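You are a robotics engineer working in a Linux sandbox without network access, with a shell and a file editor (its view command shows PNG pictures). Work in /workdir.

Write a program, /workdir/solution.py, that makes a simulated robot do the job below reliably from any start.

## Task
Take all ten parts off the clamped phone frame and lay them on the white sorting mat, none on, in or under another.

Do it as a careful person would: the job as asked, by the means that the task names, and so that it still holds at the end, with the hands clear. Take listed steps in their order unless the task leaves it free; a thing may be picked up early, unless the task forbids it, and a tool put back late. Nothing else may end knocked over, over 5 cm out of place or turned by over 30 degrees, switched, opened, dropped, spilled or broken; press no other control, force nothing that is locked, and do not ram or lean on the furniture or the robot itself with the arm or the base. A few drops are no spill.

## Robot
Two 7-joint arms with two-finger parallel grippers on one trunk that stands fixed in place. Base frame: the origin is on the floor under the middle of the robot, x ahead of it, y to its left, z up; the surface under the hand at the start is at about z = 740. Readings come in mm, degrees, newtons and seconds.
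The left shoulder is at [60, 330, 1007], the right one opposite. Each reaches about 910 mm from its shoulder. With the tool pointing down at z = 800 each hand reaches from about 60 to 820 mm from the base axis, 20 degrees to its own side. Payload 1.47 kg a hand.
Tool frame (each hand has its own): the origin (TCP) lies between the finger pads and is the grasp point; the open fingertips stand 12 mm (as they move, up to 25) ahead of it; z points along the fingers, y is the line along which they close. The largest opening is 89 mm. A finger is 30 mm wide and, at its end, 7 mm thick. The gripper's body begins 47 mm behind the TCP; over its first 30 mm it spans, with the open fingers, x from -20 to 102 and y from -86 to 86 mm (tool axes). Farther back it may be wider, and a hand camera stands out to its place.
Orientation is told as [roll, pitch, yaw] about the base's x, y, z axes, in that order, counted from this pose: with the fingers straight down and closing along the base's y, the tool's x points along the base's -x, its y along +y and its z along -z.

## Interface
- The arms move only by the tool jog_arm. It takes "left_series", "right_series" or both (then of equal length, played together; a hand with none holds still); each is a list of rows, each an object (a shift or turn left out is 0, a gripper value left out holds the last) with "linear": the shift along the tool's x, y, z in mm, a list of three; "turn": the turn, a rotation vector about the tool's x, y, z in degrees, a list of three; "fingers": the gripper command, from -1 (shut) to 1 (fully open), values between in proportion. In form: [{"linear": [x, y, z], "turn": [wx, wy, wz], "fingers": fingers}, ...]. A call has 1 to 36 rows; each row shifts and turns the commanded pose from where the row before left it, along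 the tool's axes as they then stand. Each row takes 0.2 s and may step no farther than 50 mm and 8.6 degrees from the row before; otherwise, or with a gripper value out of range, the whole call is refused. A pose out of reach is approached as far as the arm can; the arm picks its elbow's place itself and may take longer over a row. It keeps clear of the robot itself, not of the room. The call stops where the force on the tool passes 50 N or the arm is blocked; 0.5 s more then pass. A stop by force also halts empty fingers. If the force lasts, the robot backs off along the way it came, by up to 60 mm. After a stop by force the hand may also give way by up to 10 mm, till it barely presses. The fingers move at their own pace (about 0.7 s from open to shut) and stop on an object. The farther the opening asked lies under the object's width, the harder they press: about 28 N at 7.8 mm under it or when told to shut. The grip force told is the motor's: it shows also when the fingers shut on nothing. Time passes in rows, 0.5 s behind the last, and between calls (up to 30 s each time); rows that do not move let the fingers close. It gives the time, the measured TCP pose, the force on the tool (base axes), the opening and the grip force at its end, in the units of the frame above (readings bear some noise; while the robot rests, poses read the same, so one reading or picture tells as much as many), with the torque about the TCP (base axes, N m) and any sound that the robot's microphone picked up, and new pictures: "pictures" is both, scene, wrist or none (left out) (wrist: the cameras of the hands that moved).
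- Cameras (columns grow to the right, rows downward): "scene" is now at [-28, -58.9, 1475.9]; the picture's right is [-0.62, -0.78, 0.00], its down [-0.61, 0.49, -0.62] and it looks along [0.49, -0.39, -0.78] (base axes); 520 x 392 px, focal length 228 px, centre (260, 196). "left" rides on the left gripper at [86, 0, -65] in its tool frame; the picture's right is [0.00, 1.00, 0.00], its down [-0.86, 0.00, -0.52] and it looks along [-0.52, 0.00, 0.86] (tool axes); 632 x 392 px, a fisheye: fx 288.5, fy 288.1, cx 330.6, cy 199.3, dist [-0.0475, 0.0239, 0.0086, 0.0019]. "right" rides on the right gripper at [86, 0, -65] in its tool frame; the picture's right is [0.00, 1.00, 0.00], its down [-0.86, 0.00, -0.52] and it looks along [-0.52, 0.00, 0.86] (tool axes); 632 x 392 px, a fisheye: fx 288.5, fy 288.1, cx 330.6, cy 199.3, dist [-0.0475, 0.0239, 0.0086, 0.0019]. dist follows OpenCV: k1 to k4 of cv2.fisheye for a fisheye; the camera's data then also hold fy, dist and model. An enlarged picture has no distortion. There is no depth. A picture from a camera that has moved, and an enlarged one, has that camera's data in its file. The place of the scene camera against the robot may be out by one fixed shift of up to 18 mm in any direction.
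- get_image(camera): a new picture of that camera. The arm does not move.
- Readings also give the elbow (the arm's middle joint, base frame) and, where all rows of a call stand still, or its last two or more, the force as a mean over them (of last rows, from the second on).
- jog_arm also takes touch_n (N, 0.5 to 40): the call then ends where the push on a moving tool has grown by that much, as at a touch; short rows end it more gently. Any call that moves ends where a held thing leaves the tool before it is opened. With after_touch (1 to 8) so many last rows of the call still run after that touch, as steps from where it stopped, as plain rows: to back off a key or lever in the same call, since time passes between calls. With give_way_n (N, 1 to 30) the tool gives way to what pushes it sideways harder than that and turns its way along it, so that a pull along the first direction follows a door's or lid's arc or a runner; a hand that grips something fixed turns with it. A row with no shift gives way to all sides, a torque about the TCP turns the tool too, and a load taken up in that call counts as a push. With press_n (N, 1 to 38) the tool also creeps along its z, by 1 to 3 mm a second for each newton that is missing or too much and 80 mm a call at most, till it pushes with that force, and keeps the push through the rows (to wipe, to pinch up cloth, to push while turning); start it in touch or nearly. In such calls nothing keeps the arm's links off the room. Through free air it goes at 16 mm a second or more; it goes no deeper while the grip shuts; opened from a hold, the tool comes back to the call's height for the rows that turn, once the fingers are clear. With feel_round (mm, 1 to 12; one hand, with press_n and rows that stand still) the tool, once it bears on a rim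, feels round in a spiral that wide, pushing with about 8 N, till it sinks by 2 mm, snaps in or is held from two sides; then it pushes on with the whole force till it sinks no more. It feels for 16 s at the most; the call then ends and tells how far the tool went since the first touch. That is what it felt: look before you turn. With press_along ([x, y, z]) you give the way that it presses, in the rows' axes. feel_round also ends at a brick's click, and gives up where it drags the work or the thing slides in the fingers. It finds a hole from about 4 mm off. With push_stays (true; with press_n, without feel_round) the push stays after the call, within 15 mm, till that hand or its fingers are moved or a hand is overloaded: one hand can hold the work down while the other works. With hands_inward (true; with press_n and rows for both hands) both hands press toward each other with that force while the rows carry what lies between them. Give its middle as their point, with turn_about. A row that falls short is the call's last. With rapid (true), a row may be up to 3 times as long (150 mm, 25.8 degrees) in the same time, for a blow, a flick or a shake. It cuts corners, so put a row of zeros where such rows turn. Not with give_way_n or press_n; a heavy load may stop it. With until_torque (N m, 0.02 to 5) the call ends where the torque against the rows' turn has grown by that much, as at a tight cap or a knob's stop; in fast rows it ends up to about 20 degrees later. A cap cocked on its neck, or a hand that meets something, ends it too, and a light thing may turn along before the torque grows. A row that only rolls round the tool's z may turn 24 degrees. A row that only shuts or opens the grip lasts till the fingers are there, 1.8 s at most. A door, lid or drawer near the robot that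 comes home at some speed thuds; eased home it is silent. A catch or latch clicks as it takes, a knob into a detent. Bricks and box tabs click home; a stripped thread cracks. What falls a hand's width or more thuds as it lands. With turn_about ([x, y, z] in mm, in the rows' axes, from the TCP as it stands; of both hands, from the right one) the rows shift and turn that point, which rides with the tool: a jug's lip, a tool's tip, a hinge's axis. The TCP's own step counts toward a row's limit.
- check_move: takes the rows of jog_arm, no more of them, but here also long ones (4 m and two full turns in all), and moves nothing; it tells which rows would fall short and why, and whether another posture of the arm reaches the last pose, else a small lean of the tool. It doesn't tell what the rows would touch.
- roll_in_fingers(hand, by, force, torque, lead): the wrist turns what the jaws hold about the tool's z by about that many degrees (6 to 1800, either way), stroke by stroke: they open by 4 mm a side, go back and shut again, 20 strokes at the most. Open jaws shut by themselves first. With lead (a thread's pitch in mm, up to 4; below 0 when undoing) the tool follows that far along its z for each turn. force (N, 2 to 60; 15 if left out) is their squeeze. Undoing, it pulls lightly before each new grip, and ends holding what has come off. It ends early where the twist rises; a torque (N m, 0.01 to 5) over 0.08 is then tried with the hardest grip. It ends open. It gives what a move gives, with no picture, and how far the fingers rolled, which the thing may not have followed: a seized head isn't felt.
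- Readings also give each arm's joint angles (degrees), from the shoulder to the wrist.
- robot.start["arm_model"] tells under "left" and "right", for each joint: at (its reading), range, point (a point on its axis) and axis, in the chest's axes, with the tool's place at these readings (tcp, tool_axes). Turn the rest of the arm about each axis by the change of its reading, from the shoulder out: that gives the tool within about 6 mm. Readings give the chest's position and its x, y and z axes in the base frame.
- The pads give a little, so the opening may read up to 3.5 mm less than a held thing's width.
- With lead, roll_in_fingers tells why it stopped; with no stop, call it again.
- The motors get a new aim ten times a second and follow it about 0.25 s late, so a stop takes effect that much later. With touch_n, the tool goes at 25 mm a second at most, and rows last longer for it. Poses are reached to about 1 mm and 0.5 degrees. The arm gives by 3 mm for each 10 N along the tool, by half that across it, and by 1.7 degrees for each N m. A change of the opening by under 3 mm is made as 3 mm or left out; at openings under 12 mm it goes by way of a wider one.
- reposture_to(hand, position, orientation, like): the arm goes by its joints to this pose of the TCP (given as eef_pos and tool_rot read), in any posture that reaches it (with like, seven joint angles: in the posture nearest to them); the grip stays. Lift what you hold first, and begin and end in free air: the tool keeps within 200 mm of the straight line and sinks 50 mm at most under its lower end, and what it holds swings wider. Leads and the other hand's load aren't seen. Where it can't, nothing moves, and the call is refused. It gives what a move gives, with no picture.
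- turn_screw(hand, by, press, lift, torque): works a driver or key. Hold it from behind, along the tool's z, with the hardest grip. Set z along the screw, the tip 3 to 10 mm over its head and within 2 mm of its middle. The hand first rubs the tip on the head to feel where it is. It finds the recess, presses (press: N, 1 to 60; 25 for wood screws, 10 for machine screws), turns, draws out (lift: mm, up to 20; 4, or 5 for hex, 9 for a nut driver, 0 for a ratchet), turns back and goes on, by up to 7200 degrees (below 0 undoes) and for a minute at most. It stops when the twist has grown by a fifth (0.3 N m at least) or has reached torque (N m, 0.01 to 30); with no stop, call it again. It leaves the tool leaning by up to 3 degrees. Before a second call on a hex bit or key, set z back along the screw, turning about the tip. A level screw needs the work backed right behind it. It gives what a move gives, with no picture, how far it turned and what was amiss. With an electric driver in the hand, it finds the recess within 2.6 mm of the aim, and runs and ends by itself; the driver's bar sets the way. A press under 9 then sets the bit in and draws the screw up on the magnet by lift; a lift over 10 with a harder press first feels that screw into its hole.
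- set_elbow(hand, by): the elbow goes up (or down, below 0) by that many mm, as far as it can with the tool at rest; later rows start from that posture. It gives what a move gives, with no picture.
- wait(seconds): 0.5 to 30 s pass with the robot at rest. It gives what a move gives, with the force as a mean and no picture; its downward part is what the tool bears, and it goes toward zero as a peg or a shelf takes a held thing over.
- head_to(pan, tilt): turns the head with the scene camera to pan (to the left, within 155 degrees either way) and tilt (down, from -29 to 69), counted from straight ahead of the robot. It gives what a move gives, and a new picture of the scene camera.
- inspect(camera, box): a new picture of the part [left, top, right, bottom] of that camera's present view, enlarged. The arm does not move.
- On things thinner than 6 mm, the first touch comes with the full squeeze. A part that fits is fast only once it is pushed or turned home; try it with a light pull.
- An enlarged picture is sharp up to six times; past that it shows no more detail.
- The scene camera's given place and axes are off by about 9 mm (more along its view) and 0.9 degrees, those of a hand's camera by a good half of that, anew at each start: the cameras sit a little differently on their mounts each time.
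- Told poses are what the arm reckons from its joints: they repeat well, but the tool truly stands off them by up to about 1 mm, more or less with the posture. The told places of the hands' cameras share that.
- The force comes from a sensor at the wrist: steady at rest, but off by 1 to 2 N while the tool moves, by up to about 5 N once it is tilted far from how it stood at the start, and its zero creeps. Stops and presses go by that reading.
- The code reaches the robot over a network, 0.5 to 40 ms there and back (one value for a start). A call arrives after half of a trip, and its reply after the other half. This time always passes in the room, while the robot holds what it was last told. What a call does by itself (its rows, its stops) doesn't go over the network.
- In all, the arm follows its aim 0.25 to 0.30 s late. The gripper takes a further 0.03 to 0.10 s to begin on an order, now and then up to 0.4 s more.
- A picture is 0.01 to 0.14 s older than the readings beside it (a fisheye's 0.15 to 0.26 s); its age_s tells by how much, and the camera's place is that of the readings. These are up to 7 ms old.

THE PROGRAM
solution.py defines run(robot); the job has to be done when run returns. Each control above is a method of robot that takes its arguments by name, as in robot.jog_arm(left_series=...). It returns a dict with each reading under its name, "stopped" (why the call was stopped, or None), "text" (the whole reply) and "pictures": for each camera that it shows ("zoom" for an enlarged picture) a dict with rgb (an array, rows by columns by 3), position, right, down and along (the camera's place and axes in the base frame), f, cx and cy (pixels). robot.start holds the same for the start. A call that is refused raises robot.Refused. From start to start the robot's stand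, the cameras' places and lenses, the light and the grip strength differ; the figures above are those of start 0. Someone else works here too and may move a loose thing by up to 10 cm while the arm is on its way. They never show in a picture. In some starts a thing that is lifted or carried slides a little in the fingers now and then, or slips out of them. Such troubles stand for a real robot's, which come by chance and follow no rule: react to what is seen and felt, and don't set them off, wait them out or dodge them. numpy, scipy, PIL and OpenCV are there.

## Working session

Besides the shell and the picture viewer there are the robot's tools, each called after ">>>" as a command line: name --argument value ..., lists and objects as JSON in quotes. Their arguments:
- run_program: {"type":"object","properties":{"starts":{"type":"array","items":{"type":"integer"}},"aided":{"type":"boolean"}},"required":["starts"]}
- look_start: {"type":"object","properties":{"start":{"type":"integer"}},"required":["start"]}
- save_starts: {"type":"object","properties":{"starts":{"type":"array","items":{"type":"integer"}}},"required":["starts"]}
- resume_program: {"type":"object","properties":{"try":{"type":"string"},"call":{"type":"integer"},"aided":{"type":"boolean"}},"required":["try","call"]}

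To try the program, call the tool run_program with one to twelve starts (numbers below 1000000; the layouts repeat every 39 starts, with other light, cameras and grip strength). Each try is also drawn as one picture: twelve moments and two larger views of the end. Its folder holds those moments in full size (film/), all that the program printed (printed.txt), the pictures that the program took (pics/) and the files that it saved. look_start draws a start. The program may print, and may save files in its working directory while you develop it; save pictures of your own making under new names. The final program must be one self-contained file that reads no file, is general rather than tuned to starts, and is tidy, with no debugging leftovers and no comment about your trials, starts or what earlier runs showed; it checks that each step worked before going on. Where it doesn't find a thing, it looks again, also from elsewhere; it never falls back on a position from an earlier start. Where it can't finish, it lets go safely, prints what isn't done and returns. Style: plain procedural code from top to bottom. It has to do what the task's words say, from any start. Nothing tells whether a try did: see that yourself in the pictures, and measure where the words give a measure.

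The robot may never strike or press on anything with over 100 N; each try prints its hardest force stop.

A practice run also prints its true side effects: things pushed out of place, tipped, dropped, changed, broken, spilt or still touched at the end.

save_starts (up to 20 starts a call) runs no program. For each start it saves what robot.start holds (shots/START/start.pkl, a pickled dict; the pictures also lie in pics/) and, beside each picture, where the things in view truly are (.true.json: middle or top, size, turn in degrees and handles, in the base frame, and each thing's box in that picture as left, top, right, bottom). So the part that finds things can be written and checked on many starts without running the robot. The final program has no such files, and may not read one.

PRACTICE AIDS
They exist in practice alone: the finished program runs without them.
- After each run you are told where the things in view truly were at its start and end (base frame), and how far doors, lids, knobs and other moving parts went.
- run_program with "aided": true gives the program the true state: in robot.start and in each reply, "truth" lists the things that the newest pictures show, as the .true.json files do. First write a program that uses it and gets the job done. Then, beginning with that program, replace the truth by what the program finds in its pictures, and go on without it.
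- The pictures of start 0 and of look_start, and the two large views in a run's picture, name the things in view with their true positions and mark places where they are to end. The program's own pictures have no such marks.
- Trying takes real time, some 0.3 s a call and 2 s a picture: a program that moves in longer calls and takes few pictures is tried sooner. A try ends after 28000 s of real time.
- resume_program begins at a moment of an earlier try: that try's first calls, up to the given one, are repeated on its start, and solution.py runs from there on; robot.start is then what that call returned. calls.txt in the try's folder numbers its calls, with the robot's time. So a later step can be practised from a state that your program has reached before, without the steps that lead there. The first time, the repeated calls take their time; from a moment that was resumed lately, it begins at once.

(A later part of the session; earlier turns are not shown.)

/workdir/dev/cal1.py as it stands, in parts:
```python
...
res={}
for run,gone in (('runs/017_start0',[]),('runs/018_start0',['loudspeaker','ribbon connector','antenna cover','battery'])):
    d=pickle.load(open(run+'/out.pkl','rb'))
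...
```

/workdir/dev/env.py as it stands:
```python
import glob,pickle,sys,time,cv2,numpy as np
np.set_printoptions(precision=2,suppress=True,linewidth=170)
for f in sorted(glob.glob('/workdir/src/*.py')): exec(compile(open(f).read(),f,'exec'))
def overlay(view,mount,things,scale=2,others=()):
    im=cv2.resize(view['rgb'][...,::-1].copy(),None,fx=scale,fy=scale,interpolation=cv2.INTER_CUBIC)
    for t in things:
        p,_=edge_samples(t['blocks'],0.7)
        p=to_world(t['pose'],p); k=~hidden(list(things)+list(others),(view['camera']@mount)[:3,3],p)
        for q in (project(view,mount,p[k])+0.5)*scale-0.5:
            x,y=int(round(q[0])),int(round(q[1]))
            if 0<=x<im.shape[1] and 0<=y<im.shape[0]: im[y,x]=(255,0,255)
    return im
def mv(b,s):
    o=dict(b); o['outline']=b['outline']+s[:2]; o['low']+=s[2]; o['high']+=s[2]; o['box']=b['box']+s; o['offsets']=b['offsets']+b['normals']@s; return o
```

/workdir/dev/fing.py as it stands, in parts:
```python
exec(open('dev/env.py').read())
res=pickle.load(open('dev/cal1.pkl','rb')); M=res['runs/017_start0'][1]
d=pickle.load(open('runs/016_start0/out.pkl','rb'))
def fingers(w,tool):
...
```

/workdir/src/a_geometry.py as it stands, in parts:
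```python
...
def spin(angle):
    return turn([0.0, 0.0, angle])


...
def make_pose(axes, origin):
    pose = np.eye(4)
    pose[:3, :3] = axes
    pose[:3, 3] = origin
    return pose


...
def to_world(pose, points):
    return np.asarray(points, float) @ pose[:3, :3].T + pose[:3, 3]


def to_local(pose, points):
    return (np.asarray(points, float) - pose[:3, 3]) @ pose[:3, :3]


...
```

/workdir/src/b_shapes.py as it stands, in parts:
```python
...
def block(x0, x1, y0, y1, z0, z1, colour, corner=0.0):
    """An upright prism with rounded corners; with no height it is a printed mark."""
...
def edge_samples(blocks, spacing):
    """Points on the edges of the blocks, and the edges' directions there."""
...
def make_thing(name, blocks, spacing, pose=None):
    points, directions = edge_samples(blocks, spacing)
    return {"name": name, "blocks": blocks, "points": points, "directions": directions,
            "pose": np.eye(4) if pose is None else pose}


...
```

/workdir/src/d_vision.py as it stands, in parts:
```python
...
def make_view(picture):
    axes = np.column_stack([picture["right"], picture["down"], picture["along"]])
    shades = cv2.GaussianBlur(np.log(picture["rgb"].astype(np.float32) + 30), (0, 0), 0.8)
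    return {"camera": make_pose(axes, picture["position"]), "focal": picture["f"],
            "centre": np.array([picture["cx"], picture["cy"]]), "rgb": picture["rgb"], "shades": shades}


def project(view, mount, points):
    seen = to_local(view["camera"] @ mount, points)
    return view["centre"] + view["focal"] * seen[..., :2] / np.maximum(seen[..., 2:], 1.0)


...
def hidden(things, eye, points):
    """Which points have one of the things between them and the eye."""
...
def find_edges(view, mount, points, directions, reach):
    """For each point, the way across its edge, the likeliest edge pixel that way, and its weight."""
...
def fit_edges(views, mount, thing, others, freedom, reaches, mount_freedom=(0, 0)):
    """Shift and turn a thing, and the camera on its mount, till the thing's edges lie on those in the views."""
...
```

View /workdir/v/a.png

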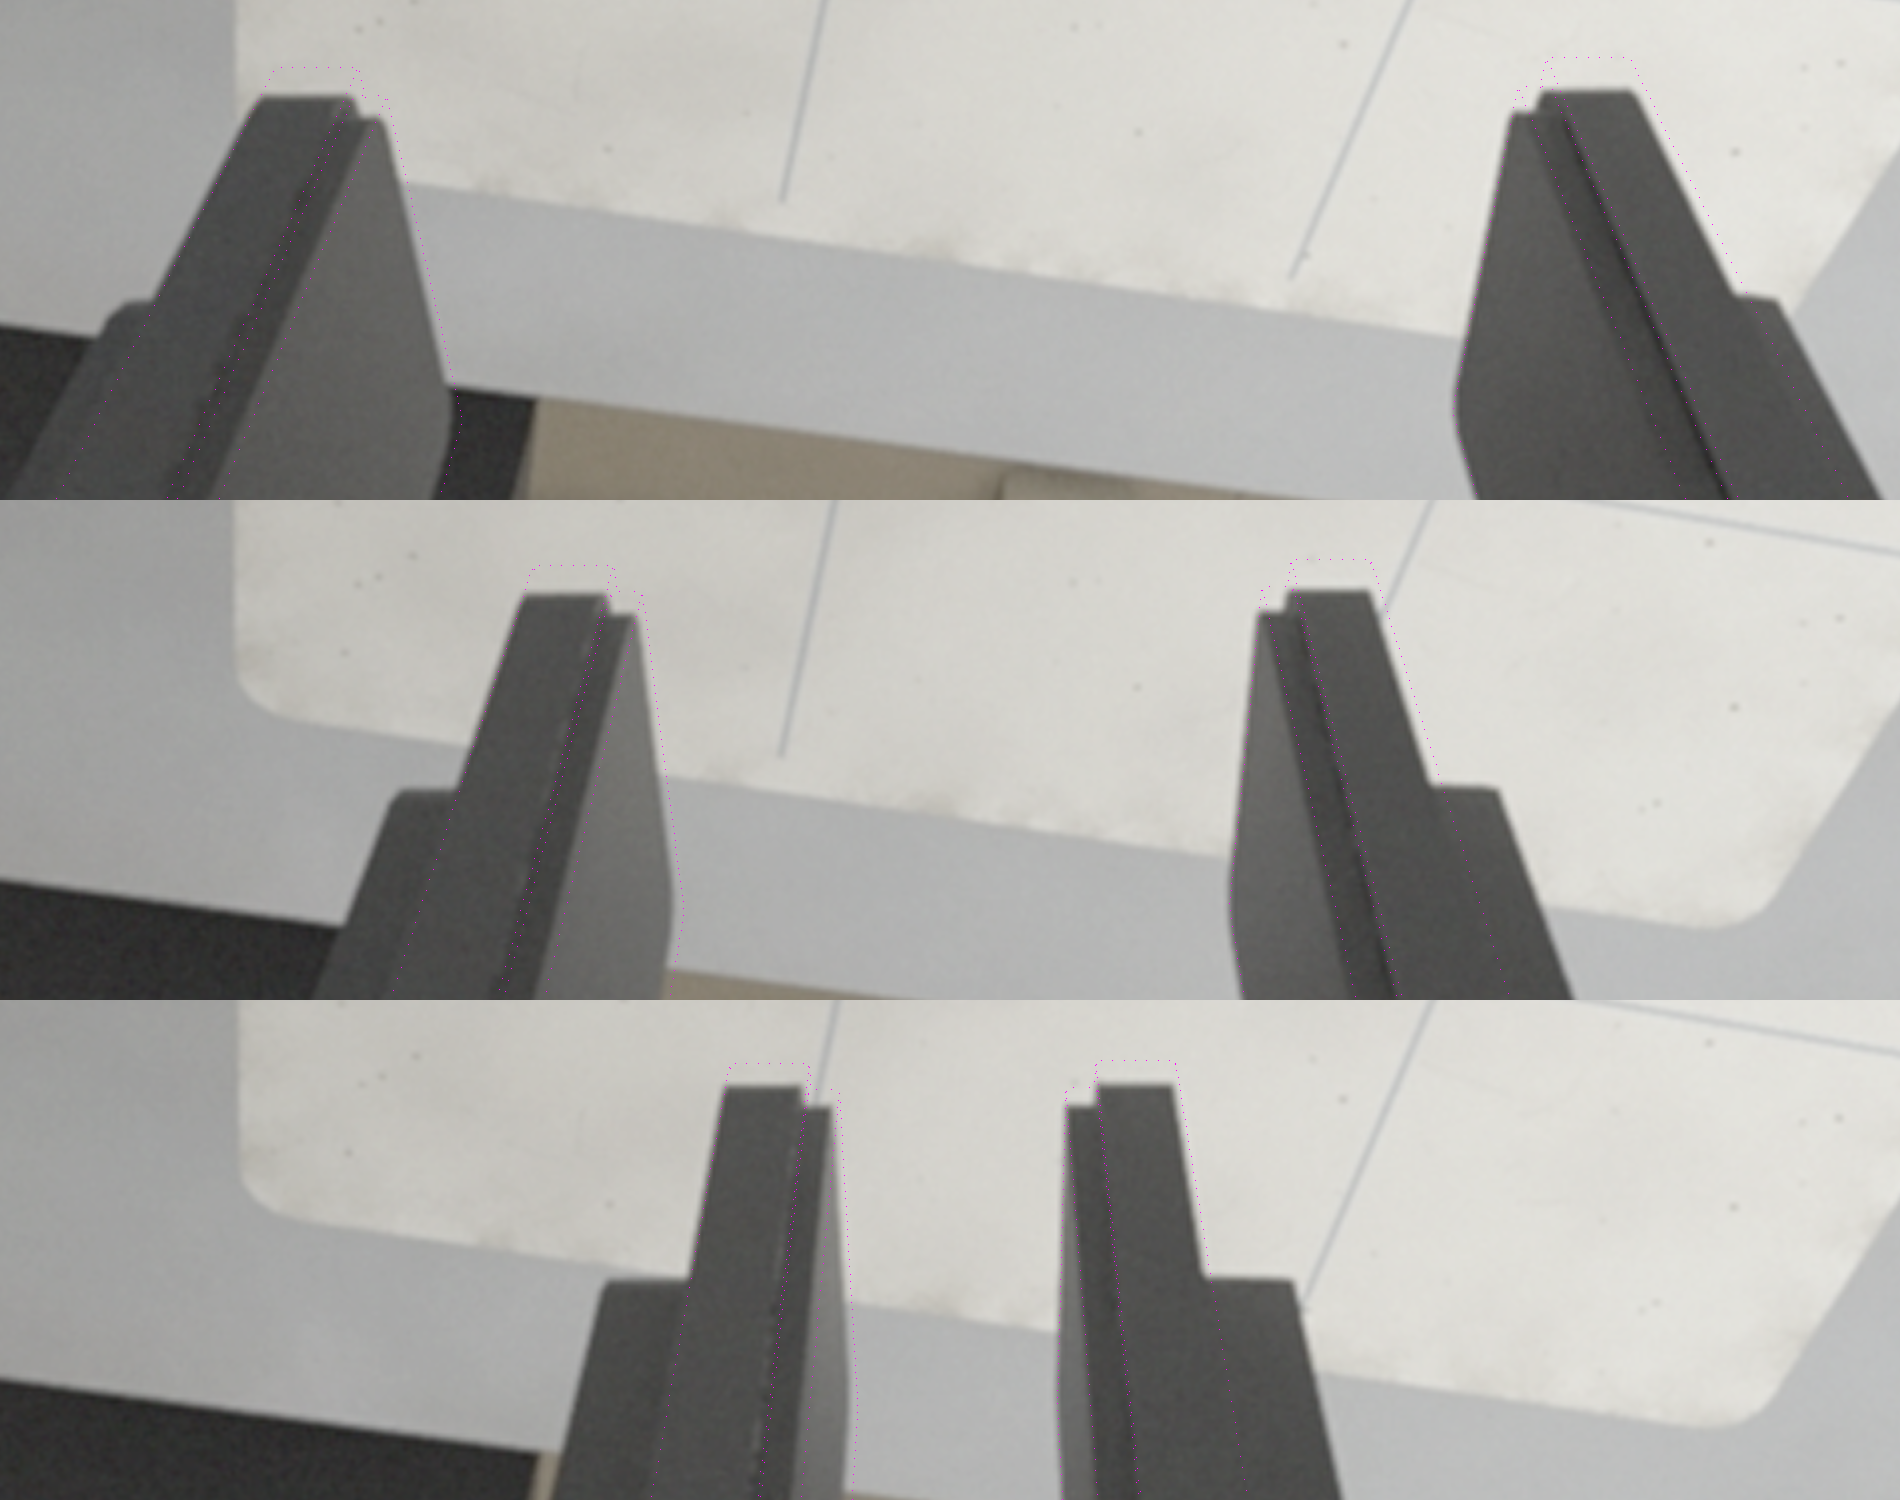

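```bash
cd /workdir && cat > dev/dims.py <<'E'
exec(open('dev/env.py').read())
from scipy.optimize import least_squares
res=pickle.load(open('dev/cal1.pkl','rb'))
G={'017':[],'018':['loudspeaker','ribbon connector','antenna cover','battery']}
C={ # name: (run, x0,x1,y0,y1,z,corner)
'speaker':('017',-70.5,-53.5,2,30,30.5,0.5),'grille':('017',-68,-56,5,27,30.7,1),
'head-':('017',-66.5,-55.5,-12.5,-1.5,28.8,0),'head+':('017',33.5,44.5,-12.5,-1.5,28.8,0),'strip':('017',-55.5,33.5,-12,-2,28.4,0),
'antenna':('017',20,52,4,30,29.8,0.5),'tr1':('017',22,24,8.5,26,29.8,0),'tr2':('017',22,40,24,26,29.8,0),'tr3':('017',38,40,16,26,29.8,0),'tr4':('017',38,49.5,16,18,29.8,0),
'battery':('017',-45,11,-31,31,26.6,0.5),'yellow':('017',5.6,10.7,-30,30,26.6,0),'label':('017',-41,-13.6,-27,-14.6,26.6,0),
'mainpcb':('018',19,53,-30,30,24,1),'shield-':('018',20,52,-28.5,-14,25.8,0),'shield+':('018',20,52,3,29,25.8,0),'socketM':('018',33.5,44.5,-12.5,-1.5,25.8,0),
'chgpcb':('018',-71,-53,-16,30,24,1),'shieldC':('018',-70.5,-53.5,1.5,29,25.8,0),'socketC':('018',-66.5,-55.5,-12.5,-1.5,25.8,0),
'motor':('018',-67,-57,-32,-22,25.8,5),'red':('018',-66,-58,-31,-23,25.8,4),
'small':('018',62.5,71.5,-25.5,-16.5,26.1,0),'smallb':('018',63.5,70.5,-24.5,-17.5,27.7,3.5),'smalll':('018',65.3,68.7,-22.7,-19.3,27.7,1.7),
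'ear':('018',62.5,71.5,-6.5,6.5,26.1,0.5),'earg':('018',64,70,-5,5,26.1,0.7),
'large':('018',60.5,73.5,15.5,28.5,27.6,0),'largeb':('018',62,72,17,27,29.3,5),'largel':('018',64.5,69.5,19.5,24.5,29.3,2.5),
'jaw+':('018',80,91,-23,23,23,0),'jaw-':('018',-91,-80,-23,23,23,0),'rimin':('018',-77,77,-37,37,24,6),'rimout':('018',-79,79,-39,39,24,8),
'base':('018',-108,108,-54,54,16,6),'screw+':('018',92,100,-4,4,20,4),'screw-':('018',-100,-92,-4,4,20,4),'patch':('018',-10,0,-13,-3,21.6,1.5),
'board':('017',-135,135,-90,80,6,10),
}
V={}
for r in G:
    run='runs/%s_start0'%r; P,M=res[run]
    d=pickle.load(open(run+'/out.pkl','rb'))
    blocks=CLAMP+[mv(b,np.array(s,float)) for n,(s,bs) in PARTS.items() if n not in G[r] for b in bs]
    st=make_thing('station',blocks,1.0,P)
    V[r]=[]
    for v in d['views']:
        vw=make_view(v['pic']); p,_,s=fit_edges([vw],M,st,[],(1,1,0,0,0,0.2),(4,3,2,2)); V[r].append((vw,M,dict(st,pose=p)))
for n,(r,*q) in C.items():
    c=q[5]; x=np.array(q[:5],float); round_=abs(2*c-(x[1]-x[0]))<0.01
    b0=block(*x[:4],x[4],x[4],'',c); p0,d0=edge_samples([b0],0.5)
    def pts(x):
        p=p0.copy(); p[:,0]=x[0]+(p0[:,0]-q[0])*(x[1]-x[0])/(q[1]-q[0]); p[:,1]=x[2]+(p0[:,1]-q[2])*(x[3]-x[2])/(q[3]-q[2]); p[:,2]=x[4]; return p
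    for reach in (6,4,3,2):
        F=[]
        for vw,M,st in V[r]:
            w=to_world(st['pose'],pts(x)); rr=max(2,int(reach*vw['focal']/800))
            k=~hidden([st],(vw['camera']@M)[:3,3],w+[0,0,0.6])
            a,e,m=find_edges(vw,M,w,d0@st['pose'][:3,:3].T,rr); F.append((a,e,m*k))
        f=lambda x:np.concatenate([np.sum((project(vw,M,to_world(st['pose'],pts(x)))-e)*a,1)*np.sqrt(m) for (vw,M,st),(a,e,m) in zip(V[r],F)])
        x=least_squares(f,x,loss='cauchy',f_scale=0.7).x
    print('%-9s'%n,x,' centre',np.array([(x[0]+x[1])/2,(x[2]+x[3])/2]),'size',np.array([x[1]-x[0],x[3]-x[2]]),'m %.2f'%np.mean([m[m>0].mean() for a,e,m in F if (m>0).any()]))
E
python dev/dims.py
```

```text
speaker   [-70.65 -53.61   1.95  29.95  30.44]  centre [-62.13  15.95] size [17.04 28.  ] m 0.64
grille    [-67.89 -56.15   5.73  26.14  31.22]  centre [-62.02  15.93] size [11.74 20.41] m 0.82
head-     [-66.48 -55.57 -12.55  -1.55  29.66]  centre [-61.03  -7.05] size [10.91 10.99] m 0.78
head+     [ 33.55  44.43 -12.52  -1.49  29.19]  centre [38.99 -7.  ] size [10.88 11.04] m 0.83
strip     [-55.51  33.63 -12.09  -1.91  28.47]  centre [-10.94  -7.  ] size [89.14 10.17] m 0.70
antenna   [20.19 51.69  4.03 29.92 30.06]  centre [35.94 16.97] size [31.5  25.88] m 0.70
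tr1       [22.11 24.02  9.19 25.84 30.07]  centre [23.06 17.52] size [ 1.91 16.65] m 0.77
tr2       [22.13 40.02 24.04 25.9  29.88]  centre [31.08 24.97] size [17.89  1.86] m 0.78
tr3       [38.21 40.09 16.2  25.82 30.07]  centre [39.15 21.01] size [1.87 9.62] m 0.70
tr4       [38.24 48.85 16.15 18.02 29.87]  centre [43.55 17.09] size [10.61  1.87] m 0.78
battery   [-44.78  10.51 -30.79  30.82  27.29]  centre [-17.14   0.02] size [55.29 61.61] m 0.74
yellow    [  5.41  10.5  -29.67  29.67  27.17]  centre [7.95 0.  ] size [ 5.09 59.34] m 0.77
label     [-40.78 -14.09 -26.18 -14.14  27.47]  centre [-27.44 -20.16] size [26.69 12.04] m 0.84
mainpcb   [ 18.88  53.09 -30.07  30.18  24.56]  centre [35.98  0.06] size [34.21 60.25] m 0.56
shield-   [ 19.49  52.33 -28.45 -13.78  26.23]  centre [ 35.91 -21.11] size [32.84 14.67] m 0.52
shield+   [19.55 52.39  3.06 28.79 26.55]  centre [35.97 15.93] size [32.84 25.73] m 0.62
socketM   [ 32.91  44.88 -12.57  -1.19  26.56]  centre [38.89 -6.88] size [11.97 11.37] m 0.54
chgpcb    [-71.03 -52.83 -16.01  30.38  24.35]  centre [-61.93   7.19] size [18.2  46.38] m 0.57
shieldC   [-70.86 -53.41   1.03  29.04  26.09]  centre [-62.14  15.04] size [17.44 28.01] m 0.57
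socketC   [-66.74 -55.43 -12.55  -1.41  25.68]  centre [-61.09  -6.98] size [11.31 11.14] m 0.48
motor     [-66.67 -57.37 -31.85 -22.05  25.87]  centre [-62.02 -26.95] size [9.3  9.81] m 0.59
red       [-66.68 -57.96 -30.98 -23.02  25.94]  centre [-62.32 -27.  ] size [8.72 7.96] m 0.69
small     [ 62.62  71.13 -25.29 -16.44  26.66]  centre [ 66.87 -20.86] size [8.51 8.86] m 0.62
smallb    [ 63.26  70.63 -24.67 -17.28  28.1 ]  centre [ 66.94 -20.97] size [7.37 7.39] m 0.76
smalll    [ 65.    68.67 -22.83 -19.09  28.48]  centre [ 66.84 -20.96] size [3.67 3.74] m 0.45
ear       [62.52 71.24 -6.68  6.69 27.05]  centre [66.88  0.  ] size [ 8.72 13.37] m 0.73
earg      [63.9  70.35 -4.86  4.76 26.32]  centre [67.12 -0.05] size [6.45 9.62] m 0.68
large     [60.64 73.29 15.67 28.24 28.48]  centre [66.96 21.96] size [12.65 12.57] m 0.68
largeb    [61.3  72.55 16.88 27.49 29.46]  centre [66.93 22.18] size [11.24 10.6 ] m 0.78
largel    [64.27 69.51 19.43 24.6  30.13]  centre [66.89 22.01] size [5.24 5.18] m 0.49
jaw+      [ 80.38  91.71 -23.03  23.18  23.76]  centre [86.05  0.07] size [11.33 46.21] m 0.82
jaw-      [-91.35 -80.29 -23.06  23.46  22.91]  centre [-85.82   0.2 ] size [11.06 46.52] m 0.57
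rimin     [-78.35  77.4  -37.11  37.19  22.47]  centre [-0.47  0.04] size [155.75  74.3 ] m 0.66
rimout    [-78.63  78.1  -38.9   39.43  24.76]  centre [-0.26  0.27] size [156.73  78.33] m 0.32
base      [-108.13  108.08  -53.9    54.04   15.84]  centre [-0.03  0.07] size [216.21 107.94] m 0.59
screw+    [ 93.08 102.3   -3.55   3.88  20.02]  centre [97.69  0.17] size [9.22 7.43] m 0.55
screw-    [-101.17  -92.41   -3.29    3.88   20.33]  centre [-96.79   0.3 ] size [8.76 7.17] m 0.41
patch     [ -8.17   1.03 -14.05  -2.94  21.85]  centre [-3.57 -8.49] size [ 9.2  11.11] m 0.38
board     [-135.57  135.49  -90.06   80.13    6.32]  centre [-0.04 -4.97] size [271.06 170.19] m 0.58
```

```bash
cd /workdir && cat > dev/starts.py <<'E'
exec(open('dev/env.py').read())
ims=[]
for s in list(range(10))+[13,27]:
    d=pickle.load(open('shots/%d/start.pkl'%s,'rb'))
    print(s,d['left_eef_pos'],d['left_tool_rot'],d['right_eef_pos'],d['right_tool_rot'],d['right_joint angles'],d['head pan, tilt'])
    ims.append(cv2.resize(d['pictures']['scene']['rgb'][...,::-1],(468,353)))
cv2.imwrite('v/a.png',np.vstack([np.hstack(ims[i:i+4]) for i in range(0,12,4)]))
print(d.keys(), d['arm_model']['right'].keys() if isinstance(d['arm_model']['right'],dict) else d['arm_model']['right'][:1])
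print(d['arm_model']['right'])
E
python dev/starts.py
```

```text
0 [462.0, -30.1, 998.3] [0.0, 0.0, 0.1] [274.0, -424.0, 1015.0] [-0.1, 0.1, 0.2] [-52.6, -54.2, 19.4, 148.0, 15.6, 84.8, 137.4] [-38.5, 51.6]
1 [421.6, 190.6, 1039.4] [0.0, 0.0, 0.1] [530.4, -214.5, 990.9] [0.0, -0.1, -0.1] [116.2, -37.9, -83.9, 108.3, -38.5, 79.2, -137.6] [-18.2, 36.7]
2 [419.9, 194.8, 1026.6] [0.0, 0.0, -0.1] [435.0, -157.4, 1027.9] [0.0, 0.1, 0.0] [66.2, -16.2, -36.8, 120.0, -10.0, 73.4, -146.7] [-3.9, 44.5]
3 [421.5, 189.7, 1055.1] [0.1, 0.2, 0.2] [429.3, -173.6, 997.7] [0.0, 0.0, -0.1] [66.6, -18.8, -39.0, 126.4, -12.6, 68.8, -146.2] [-2.4, 46.8]
4 [413.6, 207.5, 1080.2] [0.0, 0.0, 0.0] [445.3, -125.0, 1022.0] [0.0, 0.0, 0.0] [45.0, -8.3, -15.9, 116.6, -2.4, 71.5, -150.0] [16.4, 51.2]
5 [460.0, -54.3, 986.0] [-0.1, 0.0, 0.1] [376.3, -512.1, 986.3] [0.0, 0.0, 0.0] [-58.6, -23.4, 25.3, 134.4, 10.6, 67.4, 140.7] [-45.4, 55.5]
6 [472.9, 248.6, 989.3] [0.0, 0.0, 0.0] [627.1, -217.6, 972.6] [-0.2, -0.1, 0.0] [-36.3, 37.0, 65.6, 87.2, -34.2, 77.9, -147.9] [-9.3, 37.6]
7 [455.9, 194.9, 978.8] [0.1, 0.1, 0.0] [417.8, -197.5, 1031.4] [0.0, 0.0, -0.1] [65.7, -24.8, -37.9, 124.8, -15.4, 75.7, -145.6] [1.5, 46.5]
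8 [460.1, -47.2, 1002.6] [0.0, 0.0, 0.0] [397.7, -502.4, 1054.2] [0.0, 0.0, 0.0] [-69.0, -24.4, 34.2, 121.8, 13.7, 79.1, 140.2] [-34.6, 48.9]
9 [562.4, 335.5, 996.8] [0.0, 0.0, 0.0] [388.6, -48.3, 1080.2] [0.0, -0.1, 0.1] [38.7, -9.0, 1.7, 108.2, 0.2, 80.7, -139.7] [9.4, 47.5]
13 [422.8, 187.2, 1060.9] [0.1, 0.1, 0.0] [421.4, -192.5, 1067.7] [0.1, -0.1, -0.1] [92.6, -36.7, -52.8, 117.1, -28.5, 87.4, -132.5] [-11.0, 48.6]
27 [592.4, 242.4, 971.0] [0.0, 0.0, 0.0] [434.1, -159.9, 1057.3] [0.1, -0.1, 0.1] [65.7, -17.0, -35.7, 116.0, -10.0, 78.0, -146.8] [-1.3, 45.8]
dict_keys(['stopped', 'text', 't', 'left_eef_pos', 'left_tool_rot', 'left_force', 'left_wrist_torque', 'left_width', 'left_grip_force', 'left_joint angles', 'left_elbow', 'right_eef_pos', 'right_tool_rot', 'right_force', 'right_wrist_torque', 'right_width', 'right_grip_force', 'right_joint angles', 'right_elbow', 'chest position', 'chest axes', 'head pan, tilt', 'pictures', 'arm_model']) dict_keys(['at', 'range', 'point', 'axis', 'slides', 'tcp', 'tool_axes'])
{'at': [65.69, -16.99, -35.7, 116.0, -9.95, 77.97, -146.85], 'range': [[-175.0, 175.0], [-116.0, 118.0], [-175.0, 175.0], [-3.0, 181.0], [-175.0, 175.0], [-95.0, 178.0], [-175.0, 175.0]], 'point': [[60.0, -330.0, 0.0], [60.0, -330.0, 0.0], [24.8, -408.0, 280.2], [69.5, -383.5, 292.7], [370.2, -202.2, 296.8], [370.2, -202.2, 296.8], [433.8, -160.3, 200.0]], 'axis': [[0.0, 0.0, 1.0], [-0.9113, 0.4117, 0.0], [-0.1203, -0.2663, 0.9563], [-0.5104, 0.8429, 0.1705], [0.818, 0.537, -0.206], [-0.5486, 0.8361, 0.0014], [0.0013, 0.0025, -1.0]], 'slides': [False, False, False, False, False, False, False], 'tcp': [434.0, -159.9, 50.2], 'tool_axes': [[-1.0, -0.002, -0.0013], [-0.002, 1.0, 0.0025], [0.0013, 0.0025, -1.0]]}
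```

View /workdir/v/a.png

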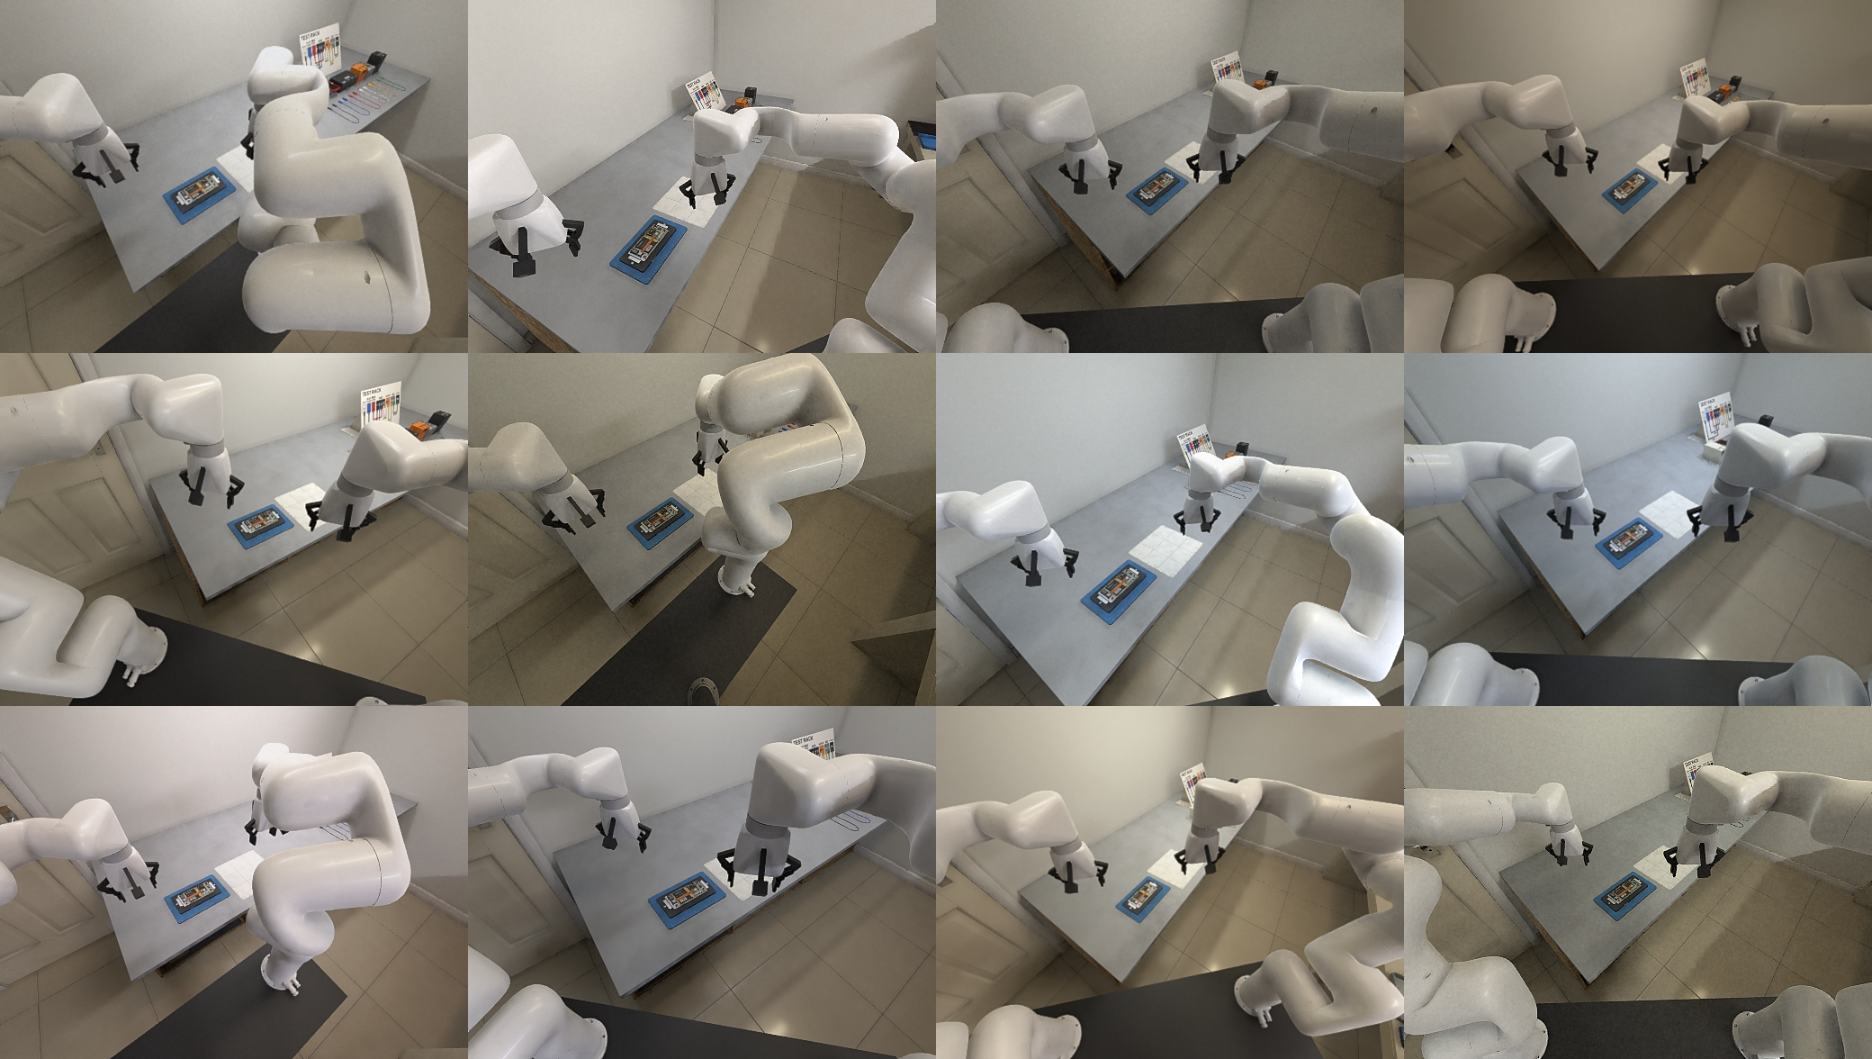

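```bash
cd /workdir && cat > dev/room.py <<'E'
exec(open('dev/env.py').read())
import json
rows=[]
for z in (0,740):
  ims=[]
  for s in (0,4,6,9):
    d=pickle.load(open('shots/%d/start.pkl'%s,'rb'))
    T={t['name']:t for t in json.load(open(glob.glob('shots/%d/pics/*scene*.true.json'%s)[0]))['things']}
    f=T['clamped phone frame']; P=make_pose(spin(f['yaw']),[*f['centre'][:2],z])
    U,V=np.meshgrid(np.arange(-1200,1100,5),np.arange(1000,-1000,-5))
    vw=make_view(d['pictures']['scene'])
    px=project(vw,np.eye(4),to_world(P,np.stack([U,V,0*U],-1)))
    im=cv2.remap(vw['rgb'][...,::-1].copy(),px.astype('f4'),None,cv2.INTER_LINEAR)
    for k in range(-1000,1001,500):
        cv2.line(im,((k+1200)//5,0),((k+1200)//5,400),(0,255,255),1); cv2.line(im,(0,(1000-k)//5),(460,(1000-k)//5),(0,255,255),1)
    for p,c in (([60,330,0],(0,0,255)),([60,-330,0],(0,255,0)),(d['left_eef_pos'],(255,0,255)),([350,400,0],(255,0,0))):
        q=to_local(P,p); cv2.circle(im,(int((q[0]+1200)/5),int((1000-q[1])/5)),5,c,-1)
    ims.append(im)
  rows.append(np.hstack(ims))
cv2.imwrite('v/a.png',np.vstack(rows))
E
python dev/room.py
```

```text
(no output)
```

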